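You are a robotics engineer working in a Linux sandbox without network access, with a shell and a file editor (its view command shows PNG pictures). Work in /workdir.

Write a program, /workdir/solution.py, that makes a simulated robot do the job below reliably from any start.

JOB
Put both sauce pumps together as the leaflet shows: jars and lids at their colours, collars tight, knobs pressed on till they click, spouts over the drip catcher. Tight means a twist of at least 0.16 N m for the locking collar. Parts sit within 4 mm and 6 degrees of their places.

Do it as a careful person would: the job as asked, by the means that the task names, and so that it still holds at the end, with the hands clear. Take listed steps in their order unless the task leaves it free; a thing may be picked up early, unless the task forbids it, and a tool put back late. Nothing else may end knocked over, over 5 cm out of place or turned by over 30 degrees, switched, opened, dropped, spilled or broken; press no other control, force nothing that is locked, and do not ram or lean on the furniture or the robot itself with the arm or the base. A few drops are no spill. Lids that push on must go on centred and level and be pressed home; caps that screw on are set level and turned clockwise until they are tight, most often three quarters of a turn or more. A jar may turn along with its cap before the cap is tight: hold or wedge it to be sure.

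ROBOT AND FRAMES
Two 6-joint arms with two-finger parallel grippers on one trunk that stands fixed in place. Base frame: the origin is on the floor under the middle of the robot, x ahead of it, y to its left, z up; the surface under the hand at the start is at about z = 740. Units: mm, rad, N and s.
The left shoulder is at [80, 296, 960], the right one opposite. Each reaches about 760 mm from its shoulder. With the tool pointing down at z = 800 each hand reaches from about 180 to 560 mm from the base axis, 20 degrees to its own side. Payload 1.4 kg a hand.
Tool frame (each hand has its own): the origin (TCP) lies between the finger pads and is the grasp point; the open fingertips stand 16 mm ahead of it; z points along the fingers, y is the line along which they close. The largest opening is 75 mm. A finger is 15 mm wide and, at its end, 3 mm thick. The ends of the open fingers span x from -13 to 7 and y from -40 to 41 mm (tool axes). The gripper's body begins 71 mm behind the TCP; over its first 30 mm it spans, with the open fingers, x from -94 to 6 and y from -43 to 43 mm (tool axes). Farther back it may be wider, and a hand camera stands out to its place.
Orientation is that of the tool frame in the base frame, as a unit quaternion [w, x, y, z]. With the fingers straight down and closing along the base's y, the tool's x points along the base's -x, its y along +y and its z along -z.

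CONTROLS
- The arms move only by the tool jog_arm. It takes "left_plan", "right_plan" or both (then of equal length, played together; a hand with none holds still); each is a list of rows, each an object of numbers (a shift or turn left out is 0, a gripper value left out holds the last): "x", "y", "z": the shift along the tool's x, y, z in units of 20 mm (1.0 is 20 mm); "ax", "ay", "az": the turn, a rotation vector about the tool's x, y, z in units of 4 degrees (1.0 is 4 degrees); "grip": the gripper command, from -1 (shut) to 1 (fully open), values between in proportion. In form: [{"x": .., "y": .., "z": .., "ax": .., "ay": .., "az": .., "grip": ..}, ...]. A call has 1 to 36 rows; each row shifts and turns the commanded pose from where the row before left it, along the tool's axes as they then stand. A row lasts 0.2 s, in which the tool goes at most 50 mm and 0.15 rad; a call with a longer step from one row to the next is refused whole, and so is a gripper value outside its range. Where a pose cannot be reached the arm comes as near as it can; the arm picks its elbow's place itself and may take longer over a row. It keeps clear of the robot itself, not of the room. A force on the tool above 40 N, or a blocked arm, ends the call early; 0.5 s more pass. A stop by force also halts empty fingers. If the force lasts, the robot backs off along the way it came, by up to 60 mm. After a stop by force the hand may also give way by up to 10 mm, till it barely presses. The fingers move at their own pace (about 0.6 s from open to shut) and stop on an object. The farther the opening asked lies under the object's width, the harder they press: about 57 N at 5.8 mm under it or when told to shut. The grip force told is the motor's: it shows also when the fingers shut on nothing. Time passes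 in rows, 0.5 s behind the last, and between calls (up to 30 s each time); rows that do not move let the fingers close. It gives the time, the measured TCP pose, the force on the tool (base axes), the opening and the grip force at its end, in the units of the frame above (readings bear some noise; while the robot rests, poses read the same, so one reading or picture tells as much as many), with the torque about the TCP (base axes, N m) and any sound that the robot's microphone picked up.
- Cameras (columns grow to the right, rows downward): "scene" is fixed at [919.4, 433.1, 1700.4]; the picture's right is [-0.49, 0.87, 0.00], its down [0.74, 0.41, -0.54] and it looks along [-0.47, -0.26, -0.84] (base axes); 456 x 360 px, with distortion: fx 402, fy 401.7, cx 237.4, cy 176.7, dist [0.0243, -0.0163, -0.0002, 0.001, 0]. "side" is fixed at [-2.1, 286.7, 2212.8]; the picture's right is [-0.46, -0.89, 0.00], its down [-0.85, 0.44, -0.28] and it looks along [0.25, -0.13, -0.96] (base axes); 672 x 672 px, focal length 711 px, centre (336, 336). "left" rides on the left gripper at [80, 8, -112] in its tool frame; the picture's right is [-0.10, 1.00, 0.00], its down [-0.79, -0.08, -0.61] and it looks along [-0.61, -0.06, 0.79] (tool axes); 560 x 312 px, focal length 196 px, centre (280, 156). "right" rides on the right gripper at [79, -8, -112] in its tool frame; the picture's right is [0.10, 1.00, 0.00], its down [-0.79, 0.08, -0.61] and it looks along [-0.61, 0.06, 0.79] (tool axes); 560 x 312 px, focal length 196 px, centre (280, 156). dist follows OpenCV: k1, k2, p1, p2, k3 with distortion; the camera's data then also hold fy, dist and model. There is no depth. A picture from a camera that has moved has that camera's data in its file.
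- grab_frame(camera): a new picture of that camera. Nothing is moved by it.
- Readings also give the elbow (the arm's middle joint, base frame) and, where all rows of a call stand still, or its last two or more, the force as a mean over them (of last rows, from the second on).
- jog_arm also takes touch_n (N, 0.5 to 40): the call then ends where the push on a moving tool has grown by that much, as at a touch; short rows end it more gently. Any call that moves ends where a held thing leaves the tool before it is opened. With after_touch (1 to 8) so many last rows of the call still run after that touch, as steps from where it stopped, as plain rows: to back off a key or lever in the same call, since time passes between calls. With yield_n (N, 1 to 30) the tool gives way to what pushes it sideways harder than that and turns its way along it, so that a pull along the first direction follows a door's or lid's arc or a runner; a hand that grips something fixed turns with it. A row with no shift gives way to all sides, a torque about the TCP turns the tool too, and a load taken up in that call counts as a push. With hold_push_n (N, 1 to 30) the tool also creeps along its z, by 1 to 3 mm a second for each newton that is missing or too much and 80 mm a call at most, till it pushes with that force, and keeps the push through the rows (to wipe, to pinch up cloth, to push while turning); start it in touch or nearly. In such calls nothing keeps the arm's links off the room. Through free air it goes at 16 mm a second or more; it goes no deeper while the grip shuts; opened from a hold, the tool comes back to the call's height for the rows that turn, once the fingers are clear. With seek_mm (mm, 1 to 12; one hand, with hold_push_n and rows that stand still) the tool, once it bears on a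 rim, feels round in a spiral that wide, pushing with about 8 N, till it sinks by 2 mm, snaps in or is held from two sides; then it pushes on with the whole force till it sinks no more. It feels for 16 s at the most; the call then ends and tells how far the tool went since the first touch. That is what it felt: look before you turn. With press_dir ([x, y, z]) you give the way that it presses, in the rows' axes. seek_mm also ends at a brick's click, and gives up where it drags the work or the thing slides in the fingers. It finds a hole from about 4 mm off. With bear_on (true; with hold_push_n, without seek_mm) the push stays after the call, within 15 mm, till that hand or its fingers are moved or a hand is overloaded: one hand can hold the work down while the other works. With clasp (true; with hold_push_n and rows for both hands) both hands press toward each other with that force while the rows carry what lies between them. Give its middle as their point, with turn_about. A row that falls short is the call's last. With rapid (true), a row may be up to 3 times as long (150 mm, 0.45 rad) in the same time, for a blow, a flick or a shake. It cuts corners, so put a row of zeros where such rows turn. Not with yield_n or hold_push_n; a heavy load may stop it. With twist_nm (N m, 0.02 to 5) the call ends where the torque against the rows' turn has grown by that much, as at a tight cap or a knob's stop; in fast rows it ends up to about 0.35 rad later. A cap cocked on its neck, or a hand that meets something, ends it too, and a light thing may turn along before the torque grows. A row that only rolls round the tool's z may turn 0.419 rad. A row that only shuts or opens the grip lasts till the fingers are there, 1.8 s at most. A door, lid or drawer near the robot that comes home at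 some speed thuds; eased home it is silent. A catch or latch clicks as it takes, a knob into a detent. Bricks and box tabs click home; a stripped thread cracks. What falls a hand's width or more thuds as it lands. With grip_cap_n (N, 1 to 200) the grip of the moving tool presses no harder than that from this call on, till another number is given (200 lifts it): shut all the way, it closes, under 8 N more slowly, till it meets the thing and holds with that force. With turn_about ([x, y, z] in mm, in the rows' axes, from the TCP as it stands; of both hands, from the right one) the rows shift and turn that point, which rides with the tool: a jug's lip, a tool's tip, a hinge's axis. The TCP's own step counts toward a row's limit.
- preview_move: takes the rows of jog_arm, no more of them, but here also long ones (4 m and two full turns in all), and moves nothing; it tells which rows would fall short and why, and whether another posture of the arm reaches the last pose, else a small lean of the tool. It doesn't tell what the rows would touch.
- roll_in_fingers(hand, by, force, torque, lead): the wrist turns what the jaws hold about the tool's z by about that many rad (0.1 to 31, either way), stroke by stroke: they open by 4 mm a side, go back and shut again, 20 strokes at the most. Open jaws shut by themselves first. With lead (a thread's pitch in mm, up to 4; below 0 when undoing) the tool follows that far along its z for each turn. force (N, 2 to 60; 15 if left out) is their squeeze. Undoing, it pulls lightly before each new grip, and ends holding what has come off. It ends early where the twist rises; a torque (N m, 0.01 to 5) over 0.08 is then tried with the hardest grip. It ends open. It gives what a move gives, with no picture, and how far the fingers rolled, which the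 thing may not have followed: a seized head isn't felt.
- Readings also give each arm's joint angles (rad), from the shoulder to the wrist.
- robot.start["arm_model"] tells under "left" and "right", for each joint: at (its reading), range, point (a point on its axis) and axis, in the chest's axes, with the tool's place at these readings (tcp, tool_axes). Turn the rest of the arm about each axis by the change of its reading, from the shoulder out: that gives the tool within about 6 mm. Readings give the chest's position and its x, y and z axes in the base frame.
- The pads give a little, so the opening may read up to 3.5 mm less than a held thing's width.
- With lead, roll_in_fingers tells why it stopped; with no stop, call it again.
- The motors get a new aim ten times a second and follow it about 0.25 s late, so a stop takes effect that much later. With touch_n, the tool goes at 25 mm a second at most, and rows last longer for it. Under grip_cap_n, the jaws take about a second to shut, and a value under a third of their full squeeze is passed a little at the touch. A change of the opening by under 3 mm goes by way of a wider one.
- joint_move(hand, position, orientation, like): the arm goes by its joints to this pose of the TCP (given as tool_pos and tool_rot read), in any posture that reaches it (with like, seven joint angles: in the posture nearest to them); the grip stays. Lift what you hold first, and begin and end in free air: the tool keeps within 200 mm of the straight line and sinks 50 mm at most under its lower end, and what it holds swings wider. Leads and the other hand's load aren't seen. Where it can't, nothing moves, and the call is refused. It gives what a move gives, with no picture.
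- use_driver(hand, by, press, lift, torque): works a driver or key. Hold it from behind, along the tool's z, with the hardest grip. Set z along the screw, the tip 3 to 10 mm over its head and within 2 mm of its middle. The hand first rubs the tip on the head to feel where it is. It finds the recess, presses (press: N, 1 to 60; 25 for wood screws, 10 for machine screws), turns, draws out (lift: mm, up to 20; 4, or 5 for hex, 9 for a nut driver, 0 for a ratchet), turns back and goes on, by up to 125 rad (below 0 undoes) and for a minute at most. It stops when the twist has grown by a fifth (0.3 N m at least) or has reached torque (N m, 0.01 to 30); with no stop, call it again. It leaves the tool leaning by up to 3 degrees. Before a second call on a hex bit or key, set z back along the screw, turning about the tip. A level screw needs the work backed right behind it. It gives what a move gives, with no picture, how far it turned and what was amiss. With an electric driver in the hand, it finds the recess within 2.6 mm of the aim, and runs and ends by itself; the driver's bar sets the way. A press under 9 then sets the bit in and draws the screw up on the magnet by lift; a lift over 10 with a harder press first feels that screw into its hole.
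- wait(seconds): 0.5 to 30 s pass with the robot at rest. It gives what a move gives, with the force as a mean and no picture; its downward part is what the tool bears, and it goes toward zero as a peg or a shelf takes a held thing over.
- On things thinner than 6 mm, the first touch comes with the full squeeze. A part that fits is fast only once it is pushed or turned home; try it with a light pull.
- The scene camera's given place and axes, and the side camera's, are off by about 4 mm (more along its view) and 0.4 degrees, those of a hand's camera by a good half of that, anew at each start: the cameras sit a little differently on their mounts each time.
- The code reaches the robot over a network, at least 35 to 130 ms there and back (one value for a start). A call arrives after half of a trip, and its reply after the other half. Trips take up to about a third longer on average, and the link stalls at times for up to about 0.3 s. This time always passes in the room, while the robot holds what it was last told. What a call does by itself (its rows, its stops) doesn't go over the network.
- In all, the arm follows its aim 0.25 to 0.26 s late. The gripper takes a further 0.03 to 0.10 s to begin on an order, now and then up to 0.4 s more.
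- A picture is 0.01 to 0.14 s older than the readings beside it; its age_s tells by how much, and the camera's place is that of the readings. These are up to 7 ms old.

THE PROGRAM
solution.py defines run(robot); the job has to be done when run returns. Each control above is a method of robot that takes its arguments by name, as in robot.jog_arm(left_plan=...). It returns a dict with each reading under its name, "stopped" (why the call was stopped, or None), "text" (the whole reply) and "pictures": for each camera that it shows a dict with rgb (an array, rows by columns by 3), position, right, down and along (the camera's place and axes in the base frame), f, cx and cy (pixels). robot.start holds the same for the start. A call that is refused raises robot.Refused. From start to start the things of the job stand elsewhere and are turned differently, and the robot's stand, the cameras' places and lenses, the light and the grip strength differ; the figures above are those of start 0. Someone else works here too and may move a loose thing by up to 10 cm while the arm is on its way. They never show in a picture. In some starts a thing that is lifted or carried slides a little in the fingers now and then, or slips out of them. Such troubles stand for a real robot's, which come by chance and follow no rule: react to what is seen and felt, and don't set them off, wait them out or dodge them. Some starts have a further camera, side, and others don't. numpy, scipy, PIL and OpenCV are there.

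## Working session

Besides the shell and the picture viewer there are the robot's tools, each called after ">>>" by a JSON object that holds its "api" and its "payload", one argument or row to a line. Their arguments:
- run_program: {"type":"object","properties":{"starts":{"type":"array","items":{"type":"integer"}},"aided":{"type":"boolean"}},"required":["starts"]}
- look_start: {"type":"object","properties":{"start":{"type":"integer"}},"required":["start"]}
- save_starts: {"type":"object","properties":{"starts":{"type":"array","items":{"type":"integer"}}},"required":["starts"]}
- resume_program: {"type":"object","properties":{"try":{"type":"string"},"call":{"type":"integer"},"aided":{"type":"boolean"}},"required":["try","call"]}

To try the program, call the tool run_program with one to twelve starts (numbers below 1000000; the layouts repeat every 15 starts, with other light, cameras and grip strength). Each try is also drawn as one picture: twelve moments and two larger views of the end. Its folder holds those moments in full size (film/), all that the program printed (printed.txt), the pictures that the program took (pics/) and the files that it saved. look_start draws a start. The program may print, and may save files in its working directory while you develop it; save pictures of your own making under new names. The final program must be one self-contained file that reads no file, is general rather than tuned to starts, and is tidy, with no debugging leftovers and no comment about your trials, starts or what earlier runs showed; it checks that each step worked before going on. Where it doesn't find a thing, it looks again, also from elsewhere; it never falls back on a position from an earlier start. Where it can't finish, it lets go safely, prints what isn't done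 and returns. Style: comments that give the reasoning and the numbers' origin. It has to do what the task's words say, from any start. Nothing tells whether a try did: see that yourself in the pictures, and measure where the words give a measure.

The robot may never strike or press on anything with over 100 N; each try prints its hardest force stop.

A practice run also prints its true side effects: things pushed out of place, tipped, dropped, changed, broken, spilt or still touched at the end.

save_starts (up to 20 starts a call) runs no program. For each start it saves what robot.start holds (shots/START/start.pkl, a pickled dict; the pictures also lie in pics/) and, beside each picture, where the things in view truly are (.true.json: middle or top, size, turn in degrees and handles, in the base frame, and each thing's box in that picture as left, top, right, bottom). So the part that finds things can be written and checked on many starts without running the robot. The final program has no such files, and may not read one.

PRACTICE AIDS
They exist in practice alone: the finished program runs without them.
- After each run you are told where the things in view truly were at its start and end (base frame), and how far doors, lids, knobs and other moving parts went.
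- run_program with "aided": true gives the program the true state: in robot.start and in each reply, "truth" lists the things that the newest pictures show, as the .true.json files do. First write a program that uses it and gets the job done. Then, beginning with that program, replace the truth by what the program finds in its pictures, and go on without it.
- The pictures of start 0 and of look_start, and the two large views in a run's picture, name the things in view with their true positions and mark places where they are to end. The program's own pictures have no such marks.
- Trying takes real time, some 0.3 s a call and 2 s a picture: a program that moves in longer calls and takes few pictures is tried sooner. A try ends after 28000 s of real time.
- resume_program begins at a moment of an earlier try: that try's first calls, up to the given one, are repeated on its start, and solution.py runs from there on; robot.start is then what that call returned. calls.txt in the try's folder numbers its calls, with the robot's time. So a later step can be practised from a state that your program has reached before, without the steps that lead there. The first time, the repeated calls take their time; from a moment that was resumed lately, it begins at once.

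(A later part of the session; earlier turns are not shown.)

```bash
cd /workdir; cat src/kin.py src/filter.py src/shape.py
```

```text
import itertools
import math
import numpy as np
import cv2

UP = np.array([0.0, 0.0, 1.0])


def unit(v):
    v = np.asarray(v, float)
    return v / np.linalg.norm(v)


def rot(vector):
    """Rotation matrix of a rotation vector (rad)."""
    return cv2.Rodrigues(np.asarray(vector, float).reshape(3))[0]


def rotvec(R):
    """Rotation vector (rad) of a rotation matrix."""
    w = np.array([R[2, 1] - R[1, 2], R[0, 2] - R[2, 0], R[1, 0] - R[0, 1]]) / 2
    s = np.linalg.norm(w)
    if s < 1e-3 and np.trace(R) > 1:
        return w
    return cv2.Rodrigues(np.ascontiguousarray(R))[0].ravel()


def rot_x(deg):
    return rot([math.radians(deg), 0, 0])


def rot_y(deg):
    return rot([0, math.radians(deg), 0])


def rot_z(deg):
    return rot([0, 0, math.radians(deg)])


def frame(p=(0, 0, 0), R=None):
    """4 x 4 pose from a position and a rotation matrix."""
    T = np.eye(4)
    T[:3, 3] = p
    if R is not None:
        T[:3, :3] = R
    return T


def inv(T):
    return frame(-T[:3, :3].T @ T[:3, 3], T[:3, :3].T)


def apply(T, points):
    return np.asarray(points, float) @ T[:3, :3].T + T[:3, 3]


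def shifted(T, v):
    return frame(T[:3, 3] + v, T[:3, :3])


def nudge(T, step):
    """The pose T shifted (mm) and turned (rad) along its own axes."""
    return T @ frame(step[:3], rot(step[3:]))


def gap(A, B):
    """The step for which nudge(A, step) is B."""
    D = inv(A) @ B
    return np.concatenate([D[:3, 3], rotvec(D[:3, :3])])


def length(step):
    """The size of a step in mm; a turn counts as at the arm's usual 340 mm a rad."""
    return max(np.linalg.norm(step[:3]), 340 * np.linalg.norm(step[3:]))


def adjoint(T):
    """Takes a small step along the axes of T to the same step along the axes that T is given in."""
    R = T[:3, :3]
    A = np.zeros((6, 6))
    A[:3, :3] = A[3:, 3:] = R
    A[:3, 3:] = np.cross(T[:3, 3], R.T).T
    return A


def between(A, B, part):
    """The pose that part of the way from A to B."""
    return nudge(A, gap(A, B) * part)


def nearest_rotation(M):
    U, _, Vt = np.linalg.svd(M)
    return U @ np.diag([1, 1, np.linalg.det(U @ Vt)]) @ Vt


def quat_to_matrix(q):
    w, x, y, z = unit(q)
    return np.array([[1 - 2 * (y * y + z * z), 2 * (x * y - w * z), 2 * (x * z + w * y)],
                     [2 * (x * y + w * z), 1 - 2 * (x * x + z * z), 2 * (y * z - w * x)],
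                     [2 * (x * z - w * y), 2 * (y * z + w * x), 1 - 2 * (x * x + y * y)]])


def matrix_to_quat(R):
    v = rotvec(R)
    a = np.linalg.norm(v)
    return [math.cos(a / 2), *(v * (math.sin(a / 2) / a if a > 1e-9 else 0.5))]


def wrap(deg):
    return (deg + 180) % 360 - 180


DOWN = np.diag([-1.0, 1.0, -1.0])  # fingers straight down, camera on the robot's side

# Link lengths read off robot.start["arm_model"]; both arms are alike, and angles are used in the left arm's sense.
SIDE = {'left': 1.0, 'right': -1.0}
SHOULDER_OFF, UPPER, FORE, FORE_BEND = 20.0, 264.0, math.hypot(245, 60), math.atan2(60, 245)
WRIST, TCP_IN_WRIST = 74.0, np.array([44.0, 0.0, 166.3])
Q_LOW = np.array([-2.58, -1.536, 0.035, -1.536, 0.035, -2.059])
Q_HIGH = np.array([2.58, 2.059, 3.054, 1.536, 3.107, 2.059])


def arm_base(hand):
    return np.array([60.0, 300.0 * SIDE[hand], 960.0])


def forward(hand, q):
    """Tool pose at the six joint angles, and a point and the axis of each joint."""
    c, s = math.cos(q[0]), math.sin(q[0])
    out, side = np.array([c, -s, 0.0]), np.array([s, c, 0.0])
    base = arm_base(hand)
    shoulder = base + SHOULDER_OFF * out
    elbow = shoulder + UPPER * (math.sin(q[1]) * out + math.cos(q[1]) * UP)
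    a = q[1] + q[2] - math.pi / 2 - FORE_BEND
    knuckle = elbow + FORE * (math.cos(a) * out - math.sin(a) * UP)
    pitch = q[1] + q[2] + q[3] - math.pi
    down = -math.sin(pitch) * out - math.cos(pitch) * UP
    ahead = math.cos(pitch) * out - math.sin(pitch) * UP
    wrist = knuckle + WRIST * down
    b = q[4] - math.pi / 2
    z = math.cos(b) * down + math.sin(b) * side
    y0 = math.cos(b) * side - math.sin(b) * down
    x = -math.cos(q[5]) * ahead - math.sin(q[5]) * y0
    y = math.cos(q[5]) * y0 - math.sin(q[5]) * ahead
    R = np.array([x, y, z]).T
    return (frame(wrist + R @ TCP_IN_WRIST, R), np.array([base, shoulder, elbow, knuckle, wrist, wrist]),
            np.array([-UP, side, side, side, ahead, -z]))


def inverse(hand, T):
    """Joint angles (elbow up) for a tool pose, or for a stack of them. Too far a pose gets the stretched arm."""
    x, y, z = T[..., :3, 0], T[..., :3, 1], T[..., :3, 2]
    w = T[..., :3, 3] - TCP_IN_WRIST[0] * x - TCP_IN_WRIST[2] * z - arm_base(hand)
    q0 = -np.arctan2(w[..., 1], w[..., 0])
    c, s = np.cos(q0), np.sin(q0)
    pitch = np.arctan2(s * z[..., 1] - c * z[..., 0], -z[..., 2])
    b = np.arcsin(np.clip(s * z[..., 0] + c * z[..., 1], -1, 1))
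    r = np.hypot(w[..., 0], w[..., 1]) - SHOULDER_OFF + WRIST * np.sin(pitch)
    h = w[..., 2] + WRIST * np.cos(pitch)
    d = np.clip(np.hypot(r, h), 30, UPPER + FORE - 1e-6)
    q1 = np.arctan2(r, h) - np.arccos((UPPER ** 2 + d * d - FORE ** 2) / (2 * UPPER * d))
    q2 = math.pi + FORE_BEND - np.arccos((UPPER ** 2 + FORE ** 2 - d * d) / (2 * UPPER * FORE))
    ahead = np.stack([np.cos(pitch) * c, -np.cos(pitch) * s, -np.sin(pitch)], -1)
    q5 = np.arctan2(-(ahead * y).sum(-1), -(ahead * x).sum(-1))
    return np.stack([q0, q1, q2, pitch + math.pi - q1 - q2, b + math.pi / 2, q5], -1)


def joint_room(q):
    """Angle (rad) left to the nearest joint stop or to the stretched elbow; negative where out of reach."""
    return np.minimum(np.minimum(q - Q_LOW, Q_HIGH - q).min(-1), (q[..., 2] - FORE_BEND - 0.25) / 2)


def swing(hand, A, B, pace=44.0):
    """Tool poses from A to B with the joints turning evenly, no farther apart than a row can go."""
    a, b = inverse(hand, A), inverse(hand, B)
    poses = [forward(hand, a + (b - a) * k / 8)[0] for k in range(9)]
    n = math.ceil(8 * max(length(gap(P, Q)) for P, Q in zip(poses, poses[1:])) / pace - 0.01)
    return [forward(hand, a + (b - a) * (k + 1) / n)[0] for k in range(n)]


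def tool_jacobian(hand, q):
    """How the tool shifts and turns, along its own axes, with each joint."""
    T, points, axes = forward(hand, q)
    return np.hstack([np.cross(axes, T[:3, 3] - points) @ T[:3, :3], axes @ T[:3, :3]]).T


def gravity_torque(hand, q):
    """Torque (N m) of the links' weight about each joint, from rough masses (kg) at the links' middles."""
    T, points, axes = forward(hand, q)
    masses = [((points[2] + points[3]) / 2, 1.0, 3), (points[4], 0.8, 4), (apply(T, [-40, 0, -100]), 0.9, 6),
              ((points[1] + points[2]) / 2, 1.2, 2)]
    torque = np.zeros(6)
    for at, mass, joints in masses:
        arm = at - points[:joints]
        torque[:joints] += 9.8e-3 * mass * (axes[:joints, 1] * arm[:, 0] - axes[:joints, 0] * arm[:, 1])
    return torque


# ---------------------------------------------------------------- keeping track of what is uncertain

class Node:
    """A pose that is refined by nudges along its own axes."""

    def __init__(self, T):
        self.T = T

    def correct(self, step):
        self.T = nudge(self.T, step)


ORIGIN = Node(np.eye(4))


def variances(mm, deg):
    """Covariance of a nudge from its spreads; each is one number or three."""
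    return np.diag(np.concatenate([np.ones(3) * mm, np.ones(3) * np.radians(deg)]) ** 2 + 1e-10)


class Filter:
    """One Kalman filter over the arms' errors, the cameras' mounts, the pictures' poses and the things' poses. As it
    knows how their errors go together, a look at the work makes the hand's place against that work exact, even
    though neither is known well in the room. An error is written as terms: pairs of a member and a matrix."""

    def __init__(self):
        self.index, self.P = {}, np.zeros((0, 0))

    def matrix(self, terms, size=6):
        J = np.zeros((size, len(self.P)))
        for member, D in terms:
            if member in self.index:
                J[:, self.index[member]] += D
        return J

    def put(self, member, terms, noise):
        """From now on the member's error is that of the terms, plus fresh noise."""
        J = self.matrix(terms, len(noise))
        shared = J @ self.P
        own = shared @ J.T + noise
        if member not in self.index:
            self.index[member] = len(self.P) + np.arange(len(noise))
            self.P = np.pad(self.P, (0, len(noise)))
        at = self.index[member]
        self.P[at, :J.shape[1]], self.P[:J.shape[1], at] = shared, shared.T
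        self.P[np.ix_(at, at)] = (own + own.T) / 2

    def loosen(self, member, noise):
        self.put(member, [(member, np.eye(len(noise)))], noise)

    def drop(self, member):
        keep = np.ones(len(self.P), bool)
        keep[self.index.pop(member, [])] = False
        self.P = self.P[np.ix_(keep, keep)]
        self.index = {m: np.cumsum(keep)[at] - 1 for m, at in self.index.items()}

    def covariance(self, terms):
        J = self.matrix(terms)
        C = J @ self.P @ J.T
        return (C + C.T) / 2 + variances(0.01, 0.003)

    def relation(self, a, b):
        """The pose of node b in the frame of node a, and its covariance."""
        T = inv(a.T) @ b.T
        return T, self.covariance([(b, np.eye(6)), (a, -adjoint(inv(T)))])

    def observe(self, a, b, T, information, pull=np.zeros(6)):
        """Takes in that b has the pose T in the frame of a. It is done thrice over, as the first steps are large."""
        step = np.zeros(len(self.P))
        for _ in range(3):
            A, B = [nudge(n.T, step[self.index[n]]) if n in self.index else n.T for n in (a, b)]
            J = self.matrix([(b, np.eye(6)), (a, -adjoint(inv(B) @ A))])
            shared = self.P @ J.T
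            gain = shared @ np.linalg.inv(np.eye(6) + information @ J @ shared)
            step = gain @ (information @ (gap(inv(A) @ B, T) + J @ step) + pull)
        self.P -= gain @ information @ shared.T
        self.P = (self.P + self.P.T) / 2
        for member, at in self.index.items():
            member.correct(step[at])


# ---------------------------------------------------------------- shapes

def prism(x, y, half_x, half_y, z0, z1, corner=0.0):
    """An upright box with rounded corners."""
    return (x, y, half_x, half_y, z0, z1, corner)


def disc(x, y, radius, z0, z1):
    return prism(x, y, radius, radius, z0, z1, radius)


def prism_distance(prisms, p):
    """Signed distance of the points p to the nearest of the prisms."""
    x, y, hx, hy, z0, z1, r = prisms.T[:, :, None]
    dx, dy = np.abs(p[:, 0] - x) - (hx - r), np.abs(p[:, 1] - y) - (hy - r)
    side = np.hypot(np.maximum(dx, 0), np.maximum(dy, 0)) + np.minimum(np.maximum(dx, dy), 0) - r
    dz = np.maximum(z0 - p[:, 2], p[:, 2] - z1)
    return (np.hypot(np.maximum(side, 0), np.maximum(dz, 0)) + np.minimum(np.maximum(side, dz), 0)).min(0)


def bar_distance(p, a, b, radius):
    a, b = np.asarray(a, float), np.asarray(b, float)
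    t = np.clip((p - a) @ (b - a) / max((b - a) @ (b - a), 1e-9), 0, 1)
    return np.linalg.norm(p - a - t[:, None] * (b - a), axis=1) - radius


def spread(a, b, step):
    """Evenly spaced points between a and b, short of both ends."""
    a, b = np.array(a, float), np.array(b, float)
    n = max(1, round(np.linalg.norm(b - a) / step))
    return a + (b - a) * ((np.arange(n) + 0.5) / n)[:, None]


class Shape:
    """A part as prisms less hollows, plus round bars. It gives distances (for sight lines and for the room that the
    hand needs) and the edges that a camera can see of it."""

    def __init__(self, solid, hollow=(), bars=(), lines=(), step=2.0, slack=0.0, core=None, tube=None, ball=None):
        self.core, self.tube, self.ball = core, tube, ball  # further cues for a fit, see Core, Gleam and Glint
        self.slack = slack  # mm by which its seen edges may stray, as on a coil of wire
        self.solid = np.array(solid, float).reshape(-1, 7)
        self.hollow = np.array(hollow, float).reshape(-1, 7) + [0, 0, 0, 0, -0.01, 0.01, 0]
        # A hollow that reaches a face is cut well through it.
        for h in self.hollow:
            for k, way in ((4, -1), (5, 1)):
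                if prism_distance(self.solid, np.array([[h[0] + h[2] - 0.1, h[1], h[k] + 0.3 * way]]))[0] > 0:
                    h[k] += 60 * way
        self.bars = [(np.array(a, float), np.array(b, float), r) for a, b, r in bars]
        rows = []  # point, direction, radius: an edge has radius 0, else the point is on the axis of something round

        def line(a, b, radius=0.0):
            rows.extend([*p, *unit(np.subtract(b, a)), radius] for p in spread(a, b, step))

        for x, y, hx, hy, z0, z1, r in list(solid) + list(hollow):
            corners = [(x + sx * (hx - r), y + sy * (hy - r)) for sx, sy in ((1, 1), (-1, 1), (-1, -1), (1, -1))]
            for k, c in enumerate(corners):
                if k == 0 or hx > r:
                    line((*c, z0), (*c, z1), r)
                n, out = corners[(k + 1) % 4], r * rot_z(90 * k + 90)[:2, 0]
                for z in (z0, z1):
                    if c != n:
                        line((*(c + out), z), (*(n + out), z))
                    if r:
                        for a in spread([k * math.pi / 2], [(k + 1) * math.pi / 2], min(step / r, 0.3))[:, 0]:
                            rows.append([c[0] + r * math.cos(a), c[1] + r * math.sin(a), z, -math.sin(a), math.cos(a), 0, 0])
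        rows = [row for row in rows if row[6] or all(bar_distance(np.array([row[:3]]), *bar)[0] > 0.05 for bar in self.bars)]
        for a, b, r in self.bars:
            if (a != b).any():
                line(a, b, r)
        for a, b in lines:
            line(a, b)
        self.rows = np.array(rows, float).reshape(-1, 7)
        ends = [(x + s * hx, y + s * hy, z) for x, y, hx, hy, z0, z1, r in solid for s, z in ((-1, z0), (1, z1))]
        ends += [p + s * r for a, b, r in self.bars for p in (a, b) for s in (-1, 1)]
        self.low, self.high = np.min(ends, 0), np.max(ends, 0)
        self.middle, self.radius = (self.low + self.high) / 2, np.linalg.norm(self.high - self.low) / 2

    def distance(self, p):
        d = prism_distance(self.solid, p) if len(self.solid) else np.full(len(p), 1e3)
        if len(self.hollow):
            d = np.maximum(d, -prism_distance(self.hollow, p))
        for bar in self.bars:
            d = np.minimum(d, bar_distance(p, *bar))
        return d

    def surface(self, step):
        """Points all over its surface, about step apart: those of a grid that lie near, drawn on to it."""
        axes = [np.linspace(a - 0.1, b + 0.1, math.ceil((b - a) / step) + 1) for a, b in zip(self.low, self.high)]
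        p = np.stack(np.meshgrid(*axes), -1).reshape(-1, 3)
        p = p[np.abs(self.distance(p)) < 0.6 * step]
        slope = np.stack([self.distance(p + e) - self.distance(p - e) for e in 0.05 * np.eye(3)], 1)
        p = p - self.distance(p)[:, None] * slope / (np.linalg.norm(slope, axis=1, keepdims=True) + 1e-9)
        p = np.vstack([p, self.rows[self.rows[:, 6] == 0, :3]])
        return p[np.abs(self.distance(p)) < 0.5]

    def blocks(self, p, eye, margin=-0.25):
        """Which of the points p it hides from the eye; the rays are walked in steps of the free distance."""
        ray = eye - p
        length = np.linalg.norm(ray, axis=1)
        ray = ray / length[:, None]
        safe = np.where(np.abs(ray) < 1e-9, 1e-9, ray)
        a, b = (self.low - 3 - p) / safe, (self.high + 3 - p) / safe
        t, end = np.maximum(np.minimum(a, b).max(1), 0.8), np.minimum(np.maximum(a, b).min(1), length)
        hidden = np.zeros(len(p), bool)
        live = np.flatnonzero(t < end)
        while len(live):
            d = self.distance(p[live] + t[live, None] * ray[live]) - margin
            hidden[live[d < 0]] = True
            t[live] += np.maximum(d, 1.0 + 0.02 * t[live])
            live = live[(d >= 0) & (t[live] < end[live])]
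        return hidden

    def outline(self, eye):
        """Points and directions of all edges, and of the outlines of round pieces as seen from the eye."""
        sharp, round_ = self.rows[self.rows[:, 6] == 0], self.rows[self.rows[:, 6] > 0]
        points, along = [sharp[:, :3]], [sharp[:, 3:6]]
        c, t, r = round_[:, :3], round_[:, 3:6], round_[:, 6:]
        to_eye = eye - c
        to_eye -= (to_eye * t).sum(1, keepdims=True) * t
        far = np.maximum(np.linalg.norm(to_eye, axis=1, keepdims=True), 1e-6)
        cos = np.minimum(r / far, 1)
        for s in (-1, 1):
            points.append(c + r * (cos * to_eye + s * np.sqrt(1 - cos ** 2) * np.cross(t, to_eye)) / far)
            along.append(t)
        for a, b, r in self.bars:
            if (a == b).all():
                w, cos = unit(eye - a), r / np.linalg.norm(eye - a)
                u = unit(np.cross(w, [0.31, 0.83, 0.07]))
                angle = np.linspace(0, 2 * math.pi, 32, endpoint=False)[:, None]
                out = np.cos(angle) * u + np.sin(angle) * np.cross(w, u)
                points.append(a + r * (cos * w + math.sqrt(1 - cos ** 2) * out))
                along.append(np.cross(w, out))
        return np.vstack(points), np.vstack(along)

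    def visible(self, points, eye):
        ok = np.abs(self.distance(points)) < 0.35
        ok[ok] = ~self.blocks(points[ok], eye)
        return ok
```

```bash
cd /workdir; cat src/view.py src/hand.py
```

```text
# ---------------------------------------------------------------- pictures and edge fitting

GAMMA = 1.5


def lookup(image, uv):
    """Bilinear samples of a float image at points of any array shape (..., 2)."""
    flat = np.ascontiguousarray(uv, np.float32).reshape(-1, uv.shape[-2], 2)
    out = cv2.remap(image, flat, None, cv2.INTER_LINEAR, borderMode=cv2.BORDER_REPLICATE)
    return out.reshape(uv.shape[:-1] + image.shape[2:])


def ramp(value, low, high):
    return np.clip((value - low) / (high - low), 0, 1).astype(np.float32)


def camera_pose(data):
    return frame(data['position'], nearest_rotation(np.array([data['right'], data['down'], data['along']]).T))


class Picture(Node):
    """One picture of a hand camera, with its edges."""

    def __init__(self, data):
        self.rgb = np.asarray(data['rgb'])
        self.f = float(data['f'])
        self.centre = np.array([data['cx'] - 0.5, data['cy'] - 0.5])  # pixel indices count from the first one's middle
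        super().__init__(camera_pose(data))
        self.height, self.width = self.rgb.shape[:2]
        self.covered = np.zeros(self.rgb.shape[:2], bool)
        # Edges are placed on the light's own scale, where blur is even-handed, and then scaled by the brightness
        # round about, so that the edges of black parts count as well.
        level = self.rgb.astype(np.float32) / 128 + 0.03
        tone = cv2.GaussianBlur(level ** GAMMA, (0, 0), 0.6)
        gain = 64 / GAMMA * cv2.GaussianBlur(tone, (0, 0), 4) ** (0.5 / GAMMA - 1)
        self.gx = cv2.Scharr(tone, cv2.CV_32F, 1, 0, scale=1 / 32) * gain
        self.gy = cv2.Scharr(tone, cv2.CV_32F, 0, 1, scale=1 / 32) * gain
        self.fields, self.tints = {}, {}

    def project(self, p):
        return p[..., :2] / np.maximum(p[..., 2:], 1.0) * self.f + self.centre

    def rays(self, uv):
        xy = (np.asarray(uv, float) - self.centre) / self.f
        return np.concatenate([xy, np.ones(xy.shape[:-1] + (1,))], -1)

    def shows(self, p, border=2):
        uv = self.project(p)
        ok = (p[:, 2] > 20) & (uv.min(1) > border) & (uv[:, 0] < self.width - 1 - border) & (uv[:, 1] < self.height - 1 - border)
        at = np.rint(uv[ok]).astype(int)
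        ok[ok] = ~self.covered[at[:, 1], at[:, 0]]
        return ok

    def field(self, blur):
        """Thin edges as (cos, sin) of twice their normal's angle. Clutter of all directions averages to zero in it."""
        if not self.fields:
            xx, yy, xy = [(a * b).sum(2) / 3 for a, b in ((self.gx, self.gx), (self.gy, self.gy), (self.gx, self.gy))]
            strength = np.sqrt(xx + yy)
            thin = np.maximum(strength - cv2.GaussianBlur(strength, (0, 0), 1.6) - 0.15, 0)
            scale = thin / (thin + 1.2) / (xx + yy + 1e-6) * ~self.covered
            self.fields[0] = np.dstack([(xx - yy) * scale, 2 * xy * scale]).astype(np.float32)
        if blur not in self.fields:
            self.fields[blur] = cv2.GaussianBlur(self.fields[0], (0, 0), blur) * np.float32(math.hypot(1, blur / 0.8))
        return self.fields[blur]

    def tint(self, name, blur=0):
        """How much each pixel has a tint, from 0 to 1. Steel and white parts are like the table in hue, so 'grey' is
        whatever is busy or black, and 'bright' is a narrow band that is lighter than what lies round it."""
        tints = self.tints
        if not tints:
            r, g, b = cv2.GaussianBlur(self.rgb, (0, 0), 0.8).astype(np.float32).transpose(2, 0, 1) + 8
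            top = np.maximum(np.maximum(r, g), b)
            tints['red', 0] = ramp((r - np.maximum(g, b)) / top, 0.3, 0.5)
            tints['yellow', 0] = ramp((np.minimum(r, g) - b) / top, 0.3, 0.45)
            tints['green', 0] = ramp((g - r) / top, 0.15, 0.27) * ramp((g - b) / top, -0.1, -0.03)
            plain = 1 - cv2.dilate(np.maximum(tints['red', 0], tints['yellow', 0]), np.ones((5, 5)))
            tints['black', 0] = ramp(top / np.percentile(top[~self.covered], 55), 0.72, 0.5) * plain
            # The green channel is used, where the mat is about as light as the table.
            busy = cv2.GaussianBlur(np.hypot(self.gx[..., 1], self.gy[..., 1]), (0, 0), 1.5)
            tints['grey', 0] = np.maximum(ramp(busy, 1.3, 4) * plain, tints['black', 0])
            tints['dark', 0] = (tints['grey', 0] + tints['black', 0]) / 2  # a black top may shine
            floor = cv2.morphologyEx(g, cv2.MORPH_OPEN, cv2.getStructuringElement(cv2.MORPH_ELLIPSE, (13, 13)))
            tints['bright', 0] = ramp(g / floor, 1.05, 1.6) * plain
        if (name, blur) not in tints:
            tints[name, blur] = cv2.GaussianBlur(tints[name, 0], (0, 0), blur)
        return tints[name, blur]


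class Edges:
    """The edges of a shape that a picture should show if the shape has the pose T in the camera's frame."""

    def __init__(self, picture, shape, T, others=(), most=500):
        self.picture = picture
        eye = inv(T)[:3, 3]
        p, t = shape.outline(eye)
        ok = picture.shows(apply(T, p))
        ok[ok] = shape.visible(p[ok], eye)
        for other, U in others:
            if ok.any():
                ok[ok] = ~other.blocks(apply(inv(U) @ T, p[ok]), inv(U)[:3, 3], 0.3)
        self.index = np.flatnonzero(ok)
        self.slack = shape.slack * picture.f / np.linalg.norm(eye)
        if len(self.index) > most:
            self.index = self.index[np.linspace(0, len(self.index) - 1, most).astype(int)]
        self.p, self.t = p[self.index], t[self.index]
        self.place(T)

    def place(self, T):
        """Sets the pixels, their normals, their weights and how they move with a nudge of T."""
        pic, R = self.picture, T[:3, :3]
        c = apply(T, self.p)
        z = np.maximum(c[:, 2], 1.0)
        D = np.zeros((len(c), 2, 3))
        D[:, 0, 0] = D[:, 1, 1] = pic.f / z
        D[:, :, 2] = -pic.f * c[:, :2] / z[:, None] ** 2
        D = D @ R
        self.uv = pic.project(c)
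        self.J = np.concatenate([D, np.cross(self.p[:, None, :], D)], 2)
        d = np.einsum('nij,nj->ni', D, self.t)
        length = np.linalg.norm(d, axis=1) + 1e-9
        self.normal = np.stack([-d[:, 1], d[:, 0]], 1) / length[:, None]
        self.across = np.einsum('ni,nij->nj', self.normal, self.J)
        self.weight = np.minimum(length * z / pic.f, 1.0)  # an edge seen end-on counts for little
        self.double = np.stack([self.normal[:, 0] ** 2 - self.normal[:, 1] ** 2, 2 * self.normal.prod(1)], 1)

    def moved(self, steps):
        return (np.float32(steps) @ np.float32(self.J.reshape(-1, 6).T)).reshape(len(steps), -1, 2) + np.float32(self.uv)

    def scores(self, steps, blur):
        """Summed agreement with the picture's edges after each of the nudges."""
        seen = lookup(self.picture.field(blur), self.moved(steps))
        return seen.reshape(len(steps), -1) @ (self.double * self.weight[:, None]).ravel().astype(np.float32)

    def territory(self):
        """How far each point may look to either side before an edge belongs to a parallel neighbour."""
        n, uv = self.normal.astype(np.float32), self.uv.astype(np.float32)
        t = n[:, ::-1] * np.float32([1, -1])
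        across, along = n @ uv.T - (n * uv).sum(1)[:, None], t @ uv.T - (t * uv).sum(1)[:, None]
        near = (np.abs(along) < np.minimum(3 * np.abs(across), 4)) & (np.abs(n @ n.T) > 0.9) & (np.abs(across) > 0.8)
        return (np.where(near & (across < 0), across / 2, -99).max(1), np.where(near & (across > 0), across / 2, 99).min(1))

    def match(self, reach, territory=None):
        """For each point the offset (pixels along its normal) of the best edge within reach, and that edge's worth."""
        s = np.arange(-reach - 1, reach + 1.01, 0.5)
        at = self.uv[:, None, :] + s[None, :, None] * self.normal[:, None, :]
        gx, gy = lookup(self.picture.gx, at), lookup(self.picture.gy, at)
        nx, ny = self.normal[:, 0, None, None], self.normal[:, 1, None, None]
        across = np.sqrt(((gx * nx + gy * ny) ** 2).mean(2))
        whole = np.sqrt((gx * gx + gy * gy).mean(2)) + 1e-6
        mid = across[:, 1:-1]
        peak = (mid >= across[:, :-2]) & (mid > across[:, 2:])
        if territory is not None:
            peak &= (s[1:-1] > territory[0][:, None] - 0.25) & (s[1:-1] < territory[1][:, None] + 0.25)
        worth = peak * mid ** 2 / (mid ** 2 + 6) * (mid / whole[:, 1:-1]) ** 6
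        k = (worth * mid ** 0.3 * np.exp(-0.5 * (s[1:-1] / reach * 1.5) ** 2)).argmax(1)
        n = np.arange(len(k))
        a, b, c = across[n, k], across[n, k + 1], across[n, k + 2]
        return s[k + 1] + 0.25 * np.clip((a - c) / np.minimum(a - 2 * b + c, -1e-6), -1, 1), worth[n, k]


class Core(Edges):
    """Points inside a see-through shape, where the picture should be busy. They guide the search and no more."""

    tint = 'grey'

    def __init__(self, picture, points, along, T, others):
        ok = picture.shows(apply(T, points))
        for other, U in others:
            ok[ok] = ~other.blocks(apply(inv(U) @ T, points[ok]), inv(U)[:3, 3], 0.3)
        self.picture, self.p, self.t = picture, points[ok], along[ok]
        self.place(T)

    def scores(self, steps, blur):
        return lookup(self.picture.tint(self.tint, max(blur, 1.4)), self.moved(steps)) @ np.float32(self.weight)


class Gleam(Core):
    """The bright band along a polished tube. The tube's outline mirrors the table and is hard to see, but the
    ceiling is mirrored where the surface faces half way between the eye and straight up."""

    tint = 'bright'

    def __init__(self, picture, points, along, radius, T, others):
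        to_eye = inv(T)[:3, 3] - points
        up = (picture.T @ T)[2, :3]
        facing = to_eye / np.linalg.norm(to_eye, axis=1, keepdims=True) + up
        facing -= (facing * along).sum(1, keepdims=True) * along
        lit = (np.abs(along @ up) < 0.75) & (np.linalg.norm(facing, axis=1) > 0.3)
        points = points + radius * facing / (np.linalg.norm(facing, axis=1, keepdims=True) + 1e-9)
        super().__init__(picture, points[lit], along[lit], T, others)
        self.width = radius * picture.f / np.linalg.norm(to_eye, axis=1).mean()
        self.slack = 0.04 * self.width ** 2  # from close by the outline is the better guide

    def match(self, reach, territory=None):
        s = np.arange(-reach - 0.5, reach + 0.51, 0.5)
        wide = np.arange(-math.ceil(reach + 1.6 * self.width), math.ceil(reach + 1.6 * self.width) + 0.1, 0.5)
        light = lookup(np.float32(self.picture.rgb[..., 1]), self.uv[:, None] + wide[:, None] * self.normal[:, None]) + 8
        inner, outer = [np.exp(-0.5 * ((wide[:, None] - s) / (k * self.width)) ** 2) for k in (0.35, 0.9)]
        rise = (light @ (inner / inner.sum(0))) / (light @ (outer / outer.sum(0))) - 1
        k, n = rise[:, 1:-1].argmax(1), np.arange(len(rise))
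        a, b, c = rise[n, k], rise[n, k + 1], rise[n, k + 2]
        worth = (b >= np.maximum(a, c)) * ramp(b, 0.02, 0.12)
        return s[k + 1] + 0.25 * np.clip((a - c) / np.minimum(a - 2 * b + c, -1e-6), -1, 1), worth


class Glint(Gleam):
    """The same on a polished ball, where the lamps make one bright spot. It tells of all directions alike."""

    def __init__(self, picture, radius, T, others):
        eye = inv(T)[:3, 3]
        first = unit(np.cross(eye, [0.31, 0.83, 0.07]))
        along = np.array([rot(unit(eye) * a) @ first for a in np.arange(16) * math.pi / 16])
        spot = radius * unit(unit(eye) + (picture.T @ T)[2, :3])
        Core.__init__(self, picture, np.tile(spot, (16, 1)), along, T, others)
        self.width = radius * picture.f / np.linalg.norm(eye)
        self.slack = 0.1 * self.width

    def match(self, reach, territory=None):
        grid = np.mgrid[-1:1:21j, -1:1:21j].reshape(2, -1).T
        grid = grid[np.linalg.norm(grid, axis=1) <= 1] * (0.5 * self.width + reach)
        light = lookup(np.float32(self.picture.rgb[..., 1]), self.uv[:1, None] + grid)[0] + 8
        rise = light / np.percentile(light, 40)
        weight = np.maximum(rise - (1 + rise.max()) / 2, 1e-6)
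        return self.normal @ (weight @ grid) / weight.sum(), np.full(len(self.p), ramp(rise.max(), 1.15, 1.5))


def cues(picture, shape, T, others, most):
    """All that one picture should show of a shape."""
    found = [Edges(picture, shape, T, others, most // 2 if shape.tube else most)]
    if shape.tube:
        found.append(Gleam(picture, *shape.tube, T, others))
    if shape.core:
        found.append(Core(picture, *shape.core, T, others))
    if shape.ball:
        found.append(Glint(picture, shape.ball, T, others))
    return [cue for cue in found if len(cue.p) >= 10]


class Fit:
    """Where a shape is, from a guess T and that guess's covariance. A view is a picture, the pose of T's frame in
    that camera's frame, and the other shapes with their poses there."""

    def __init__(self, views, shape, T, covariance, draws=1500):
        self.views, self.shape = views, shape
        self.T, self.score, self.count = T, 0.0, 0.0
        self.guess, self.prior = T, np.linalg.inv(covariance)
        self.search(covariance, draws)
        self.refine()

    def search(self, covariance, draws):
        """Coarse to fine: draw nudges, keep the best few, draw again round them, until they agree within a pixel."""
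        root = np.linalg.cholesky(covariance)
        random = np.random.default_rng(0)
        for _ in range(2):
            most = 160 if len(self.views) == 1 else 90
            edges = [e for picture, C, others in self.views for e in cues(picture, self.shape, C @ self.T, others, most)]
            if not edges:
                return
            offset = gap(self.guess, self.T)
            steps = random.standard_normal((draws, 6)) @ root.T
            steps[0] = 0
            across = np.vstack([e.across for e in edges])
            for round_ in range(7):
                scatter = math.sqrt(np.mean((across @ np.cov(steps.T) * across).sum(1)))
                if scatter < 0.6:
                    break
                blur = 0.7 if scatter < 2.5 else 1.4 if scatter < 7 else 2.8
                total = steps + offset
                worth = agreement(edges, steps, blur) - 0.003 * ((total @ self.prior) * total).sum(1)
                best = steps[np.argsort(-worth)[:24]]
                width = 0.4 * np.linalg.cholesky(np.cov(best.T) + 0.01 * np.cov(steps.T) + 1e-4 * covariance)
                steps = np.vstack([best, np.repeat(best, 16, 0) + random.standard_normal((384, 6)) @ width.T])
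                if round_ >= 3:
                    steps = np.vstack([best[:1], best[0] + 0.7 * (steps - steps.mean(0))])
            self.T = nudge(self.T, steps[0])
            if np.abs(across @ steps[0]).max() < 6:
                return
            root, draws = root * 0.35, 400

    def refine(self):
        """Least squares on the nearest edges, with less and less patience for those far off."""
        most = 500 if len(self.views) == 1 else 250
        self.seen = [(cue, C) for picture, C, others in self.views
                     for cue in cues(picture, self.shape, C @ self.T, others, most) if type(cue) is not Core]
        if not self.seen:
            return
        territory = [e.territory() for e, _ in self.seen]
        slack = np.hstack([np.full(len(e.p), e.slack) for e, _ in self.seen])
        for reach in (2.5, 2, 1.5, 1.5, 1.5):
            off, worth = np.hstack([e.match(reach + round(2 * e.slack) / 2, t if reach < 2.5 else None)
                                    for (e, _), t in zip(self.seen, territory)])
            A, weight = np.vstack([e.across for e, _ in self.seen]), np.hstack([e.weight for e, _ in self.seen])
            step = np.zeros(6)
            for _ in range(3):
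                w = weight * worth / (1 + ((off - A @ step) / (0.4 * reach + 1.5 * slack)) ** 2) ** 2
                # Neighbouring points err alike (bevels, blur), so a whole part is trusted like 40 points of 0.5 pixel.
                w *= min(0.4, 40 * len(self.views) / max(w.sum(), 1)) / (0.5 + slack) ** 2
                H, g = (A.T * w) @ A, (A.T * w) @ off
                step = np.linalg.solve(H + self.prior, g - self.prior @ gap(self.guess, self.T))
            self.T = nudge(self.T, step)
            for e, C in self.seen:
                e.place(C @ self.T)
        self.information, self.pull = H, g - H @ step
        self.found = worth * np.exp(-0.5 * ((off - A @ step) / (0.8 + slack)) ** 2)
        self.count = float(weight.sum())
        self.score = float(weight @ self.found) / self.count
        self.surprise = math.sqrt(gap(self.guess, self.T) @ self.prior @ gap(self.guess, self.T))


def agreement(edges, steps, blur):
    """Mean agreement of several pictures' edges with the shape's after each of the nudges."""
    return sum(e.scores(steps, blur) for e in edges) / sum(e.weight.sum() for e in edges)


# ---------------------------------------------------------------- the hand's own shape

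# A finger in the tool's frame, traced in the hand camera's pictures: at each z its thickness and its far edge. Its
# near face is flat.
FINGER_Z = np.array([-57.0, -46, -36, -20, -4, 8, 14, 16])
FINGER_THICK = np.array([25.0, 23.3, 18.8, 11.8, 6.8, 5.0, 3.8, 3.2])
FINGER_FAR = np.array([-94.0, -92, -63, -39, -24, -16, -10.5, -8])
FINGER_NEAR, FINGER_TIP = 6.0, 16.0


def finger_points():
    """Points on one finger, from its pad outward, each with the room that it is to keep: little at the tip."""
    points = []
    for z in (16, 13, 9, 5, 0, -6, -13, -20, -28, -37, -46, -57, -66):
        far, thick, room = np.interp(z, FINGER_Z, FINGER_FAR), np.interp(z, FINGER_Z, FINGER_THICK), 1.2 + 0.06 * (16 - z)
        for x in np.linspace(far, FINGER_NEAR, math.ceil((FINGER_NEAR - far) / (3.5 + 0.09 * (16 - z))) + 1):
            points += [(x, y, z, room) for y in np.linspace(room, max(thick, room), 2 + (thick > 12))]
    return np.array(points)


def body_points():
    """The same for the gripper's body (a box), the motor, the camera and its stalk (round bars)."""
    box = np.stack(np.meshgrid(np.linspace(-92, 4, 9), np.linspace(-42, 42, 8), np.linspace(-100, -62, 4)), -1)
    points = [(*p, 9) for p in box.reshape(-1, 3) if abs(p[0] + 44) > 45 or abs(p[1]) > 40 or p[2] > -63]
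    for a, b, radius in (((-44, 0, -100), (-44, 0, -190), 44), ((86, -16, -120), (86, 16, -120), 37), ((80, 0, -127), (0, 0, -127), 22)):
        points += [(*p, radius) for p in spread(a, b, 15)]
    return np.array(points)


FINGER_POINTS, BODY_POINTS = finger_points(), body_points()
# The corners that come lowest when the tool is tilted, with their room.
HAND_CORNERS = np.array([(x, s * y, z, room) for s in (-1, 1) for x, y, z, room in (
    (6, 12, 16, 1.2), (-8, 12, 16, 1.2), (-16, 12, 8, 1.7), (-92, 42, -46, 5), (-92, 42, -62, 9), (86, 16, -120, 37))])


def hand_points(opening):
    """Points on the whole hand (tool axes), with their room in a fourth column."""
    finger = FINGER_POINTS + [0, opening / 2, 0, 0]
    return np.vstack([finger, finger * [1, -1, 1, 1], BODY_POINTS])


def finger_lines(opening):
    """The three edges of each finger that the camera sees: near outer, near inner and far inner."""
    near, inner = np.full(8, FINGER_NEAR), np.full(8, opening / 2 + 0.8)
    return np.array([[np.stack([x, side * y, FINGER_Z], 1) for x, y in
                      ((near, inner + FINGER_THICK - 1.6), (near, inner), (FINGER_FAR, inner))] for side in (-1, 1)])


def hand_mask(picture, mount, opening):
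    """The pixels that the hand itself covers."""
    mask = np.zeros((picture.height, picture.width), np.uint8)
    for finger in finger_lines(opening):
        uv = picture.project(apply(inv(mount), finger))
        for k in range(7):
            cv2.fillConvexPoly(mask, cv2.convexHull(np.rint(uv[:, k:k + 2].reshape(-1, 2) * 8).astype(np.int32)), 1, shift=3)
    rack = picture.project(apply(inv(mount), [(6, -68, -58), (6, 68, -58)]))
    cv2.fillConvexPoly(mask, np.int32([*rack, *(rack[::-1] + [0, picture.height])]), 1)
    return cv2.dilate(mask, np.ones((5, 5), np.uint8)) > 0


class Fingers:
    """The fingers' outline as a shape to fit: it tells where the camera truly sits on the hand."""

    slack, core, tube, ball = 0.0, None, None, None

    def __init__(self, opening):
        # The edges that stand out against the room, as traced: (z, outer y beyond the pad) and (z, far x).
        outer = [(14, 3.0), (8, 4.2), (-4, 6.05), (-20, 11), (-36, 18), (-48, 23), (-57, 24.2)]
        far = [(13, -10.5), (6, -17), (-4, -23.9), (-16, -31.2), (-28, -39), (-40, -48)]
        pieces = []
        for s in (-1, 1):
            lines = [[(FINGER_NEAR, s * (opening / 2 + y), z) for z, y in outer],
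                     [(5.8, s * (opening / 2 + y), FINGER_TIP) for y in (1.3, 2.3)]]
            if opening > 25:
                lines.append([(x, s * (opening / 2 + 0.78), z) for z, x in far])
            pieces += [(np.array(a), np.array(b)) for line in lines for a, b in zip(line, line[1:])]
        self.points = np.array([a + (b - a) * (k + 0.5) / 4 for a, b in pieces for k in range(4)])
        self.along = np.array([unit(b - a) for a, b in pieces for _ in range(4)])

    def outline(self, eye):
        return self.points, self.along

    def visible(self, points, eye):
        return np.ones(len(points), bool)
```

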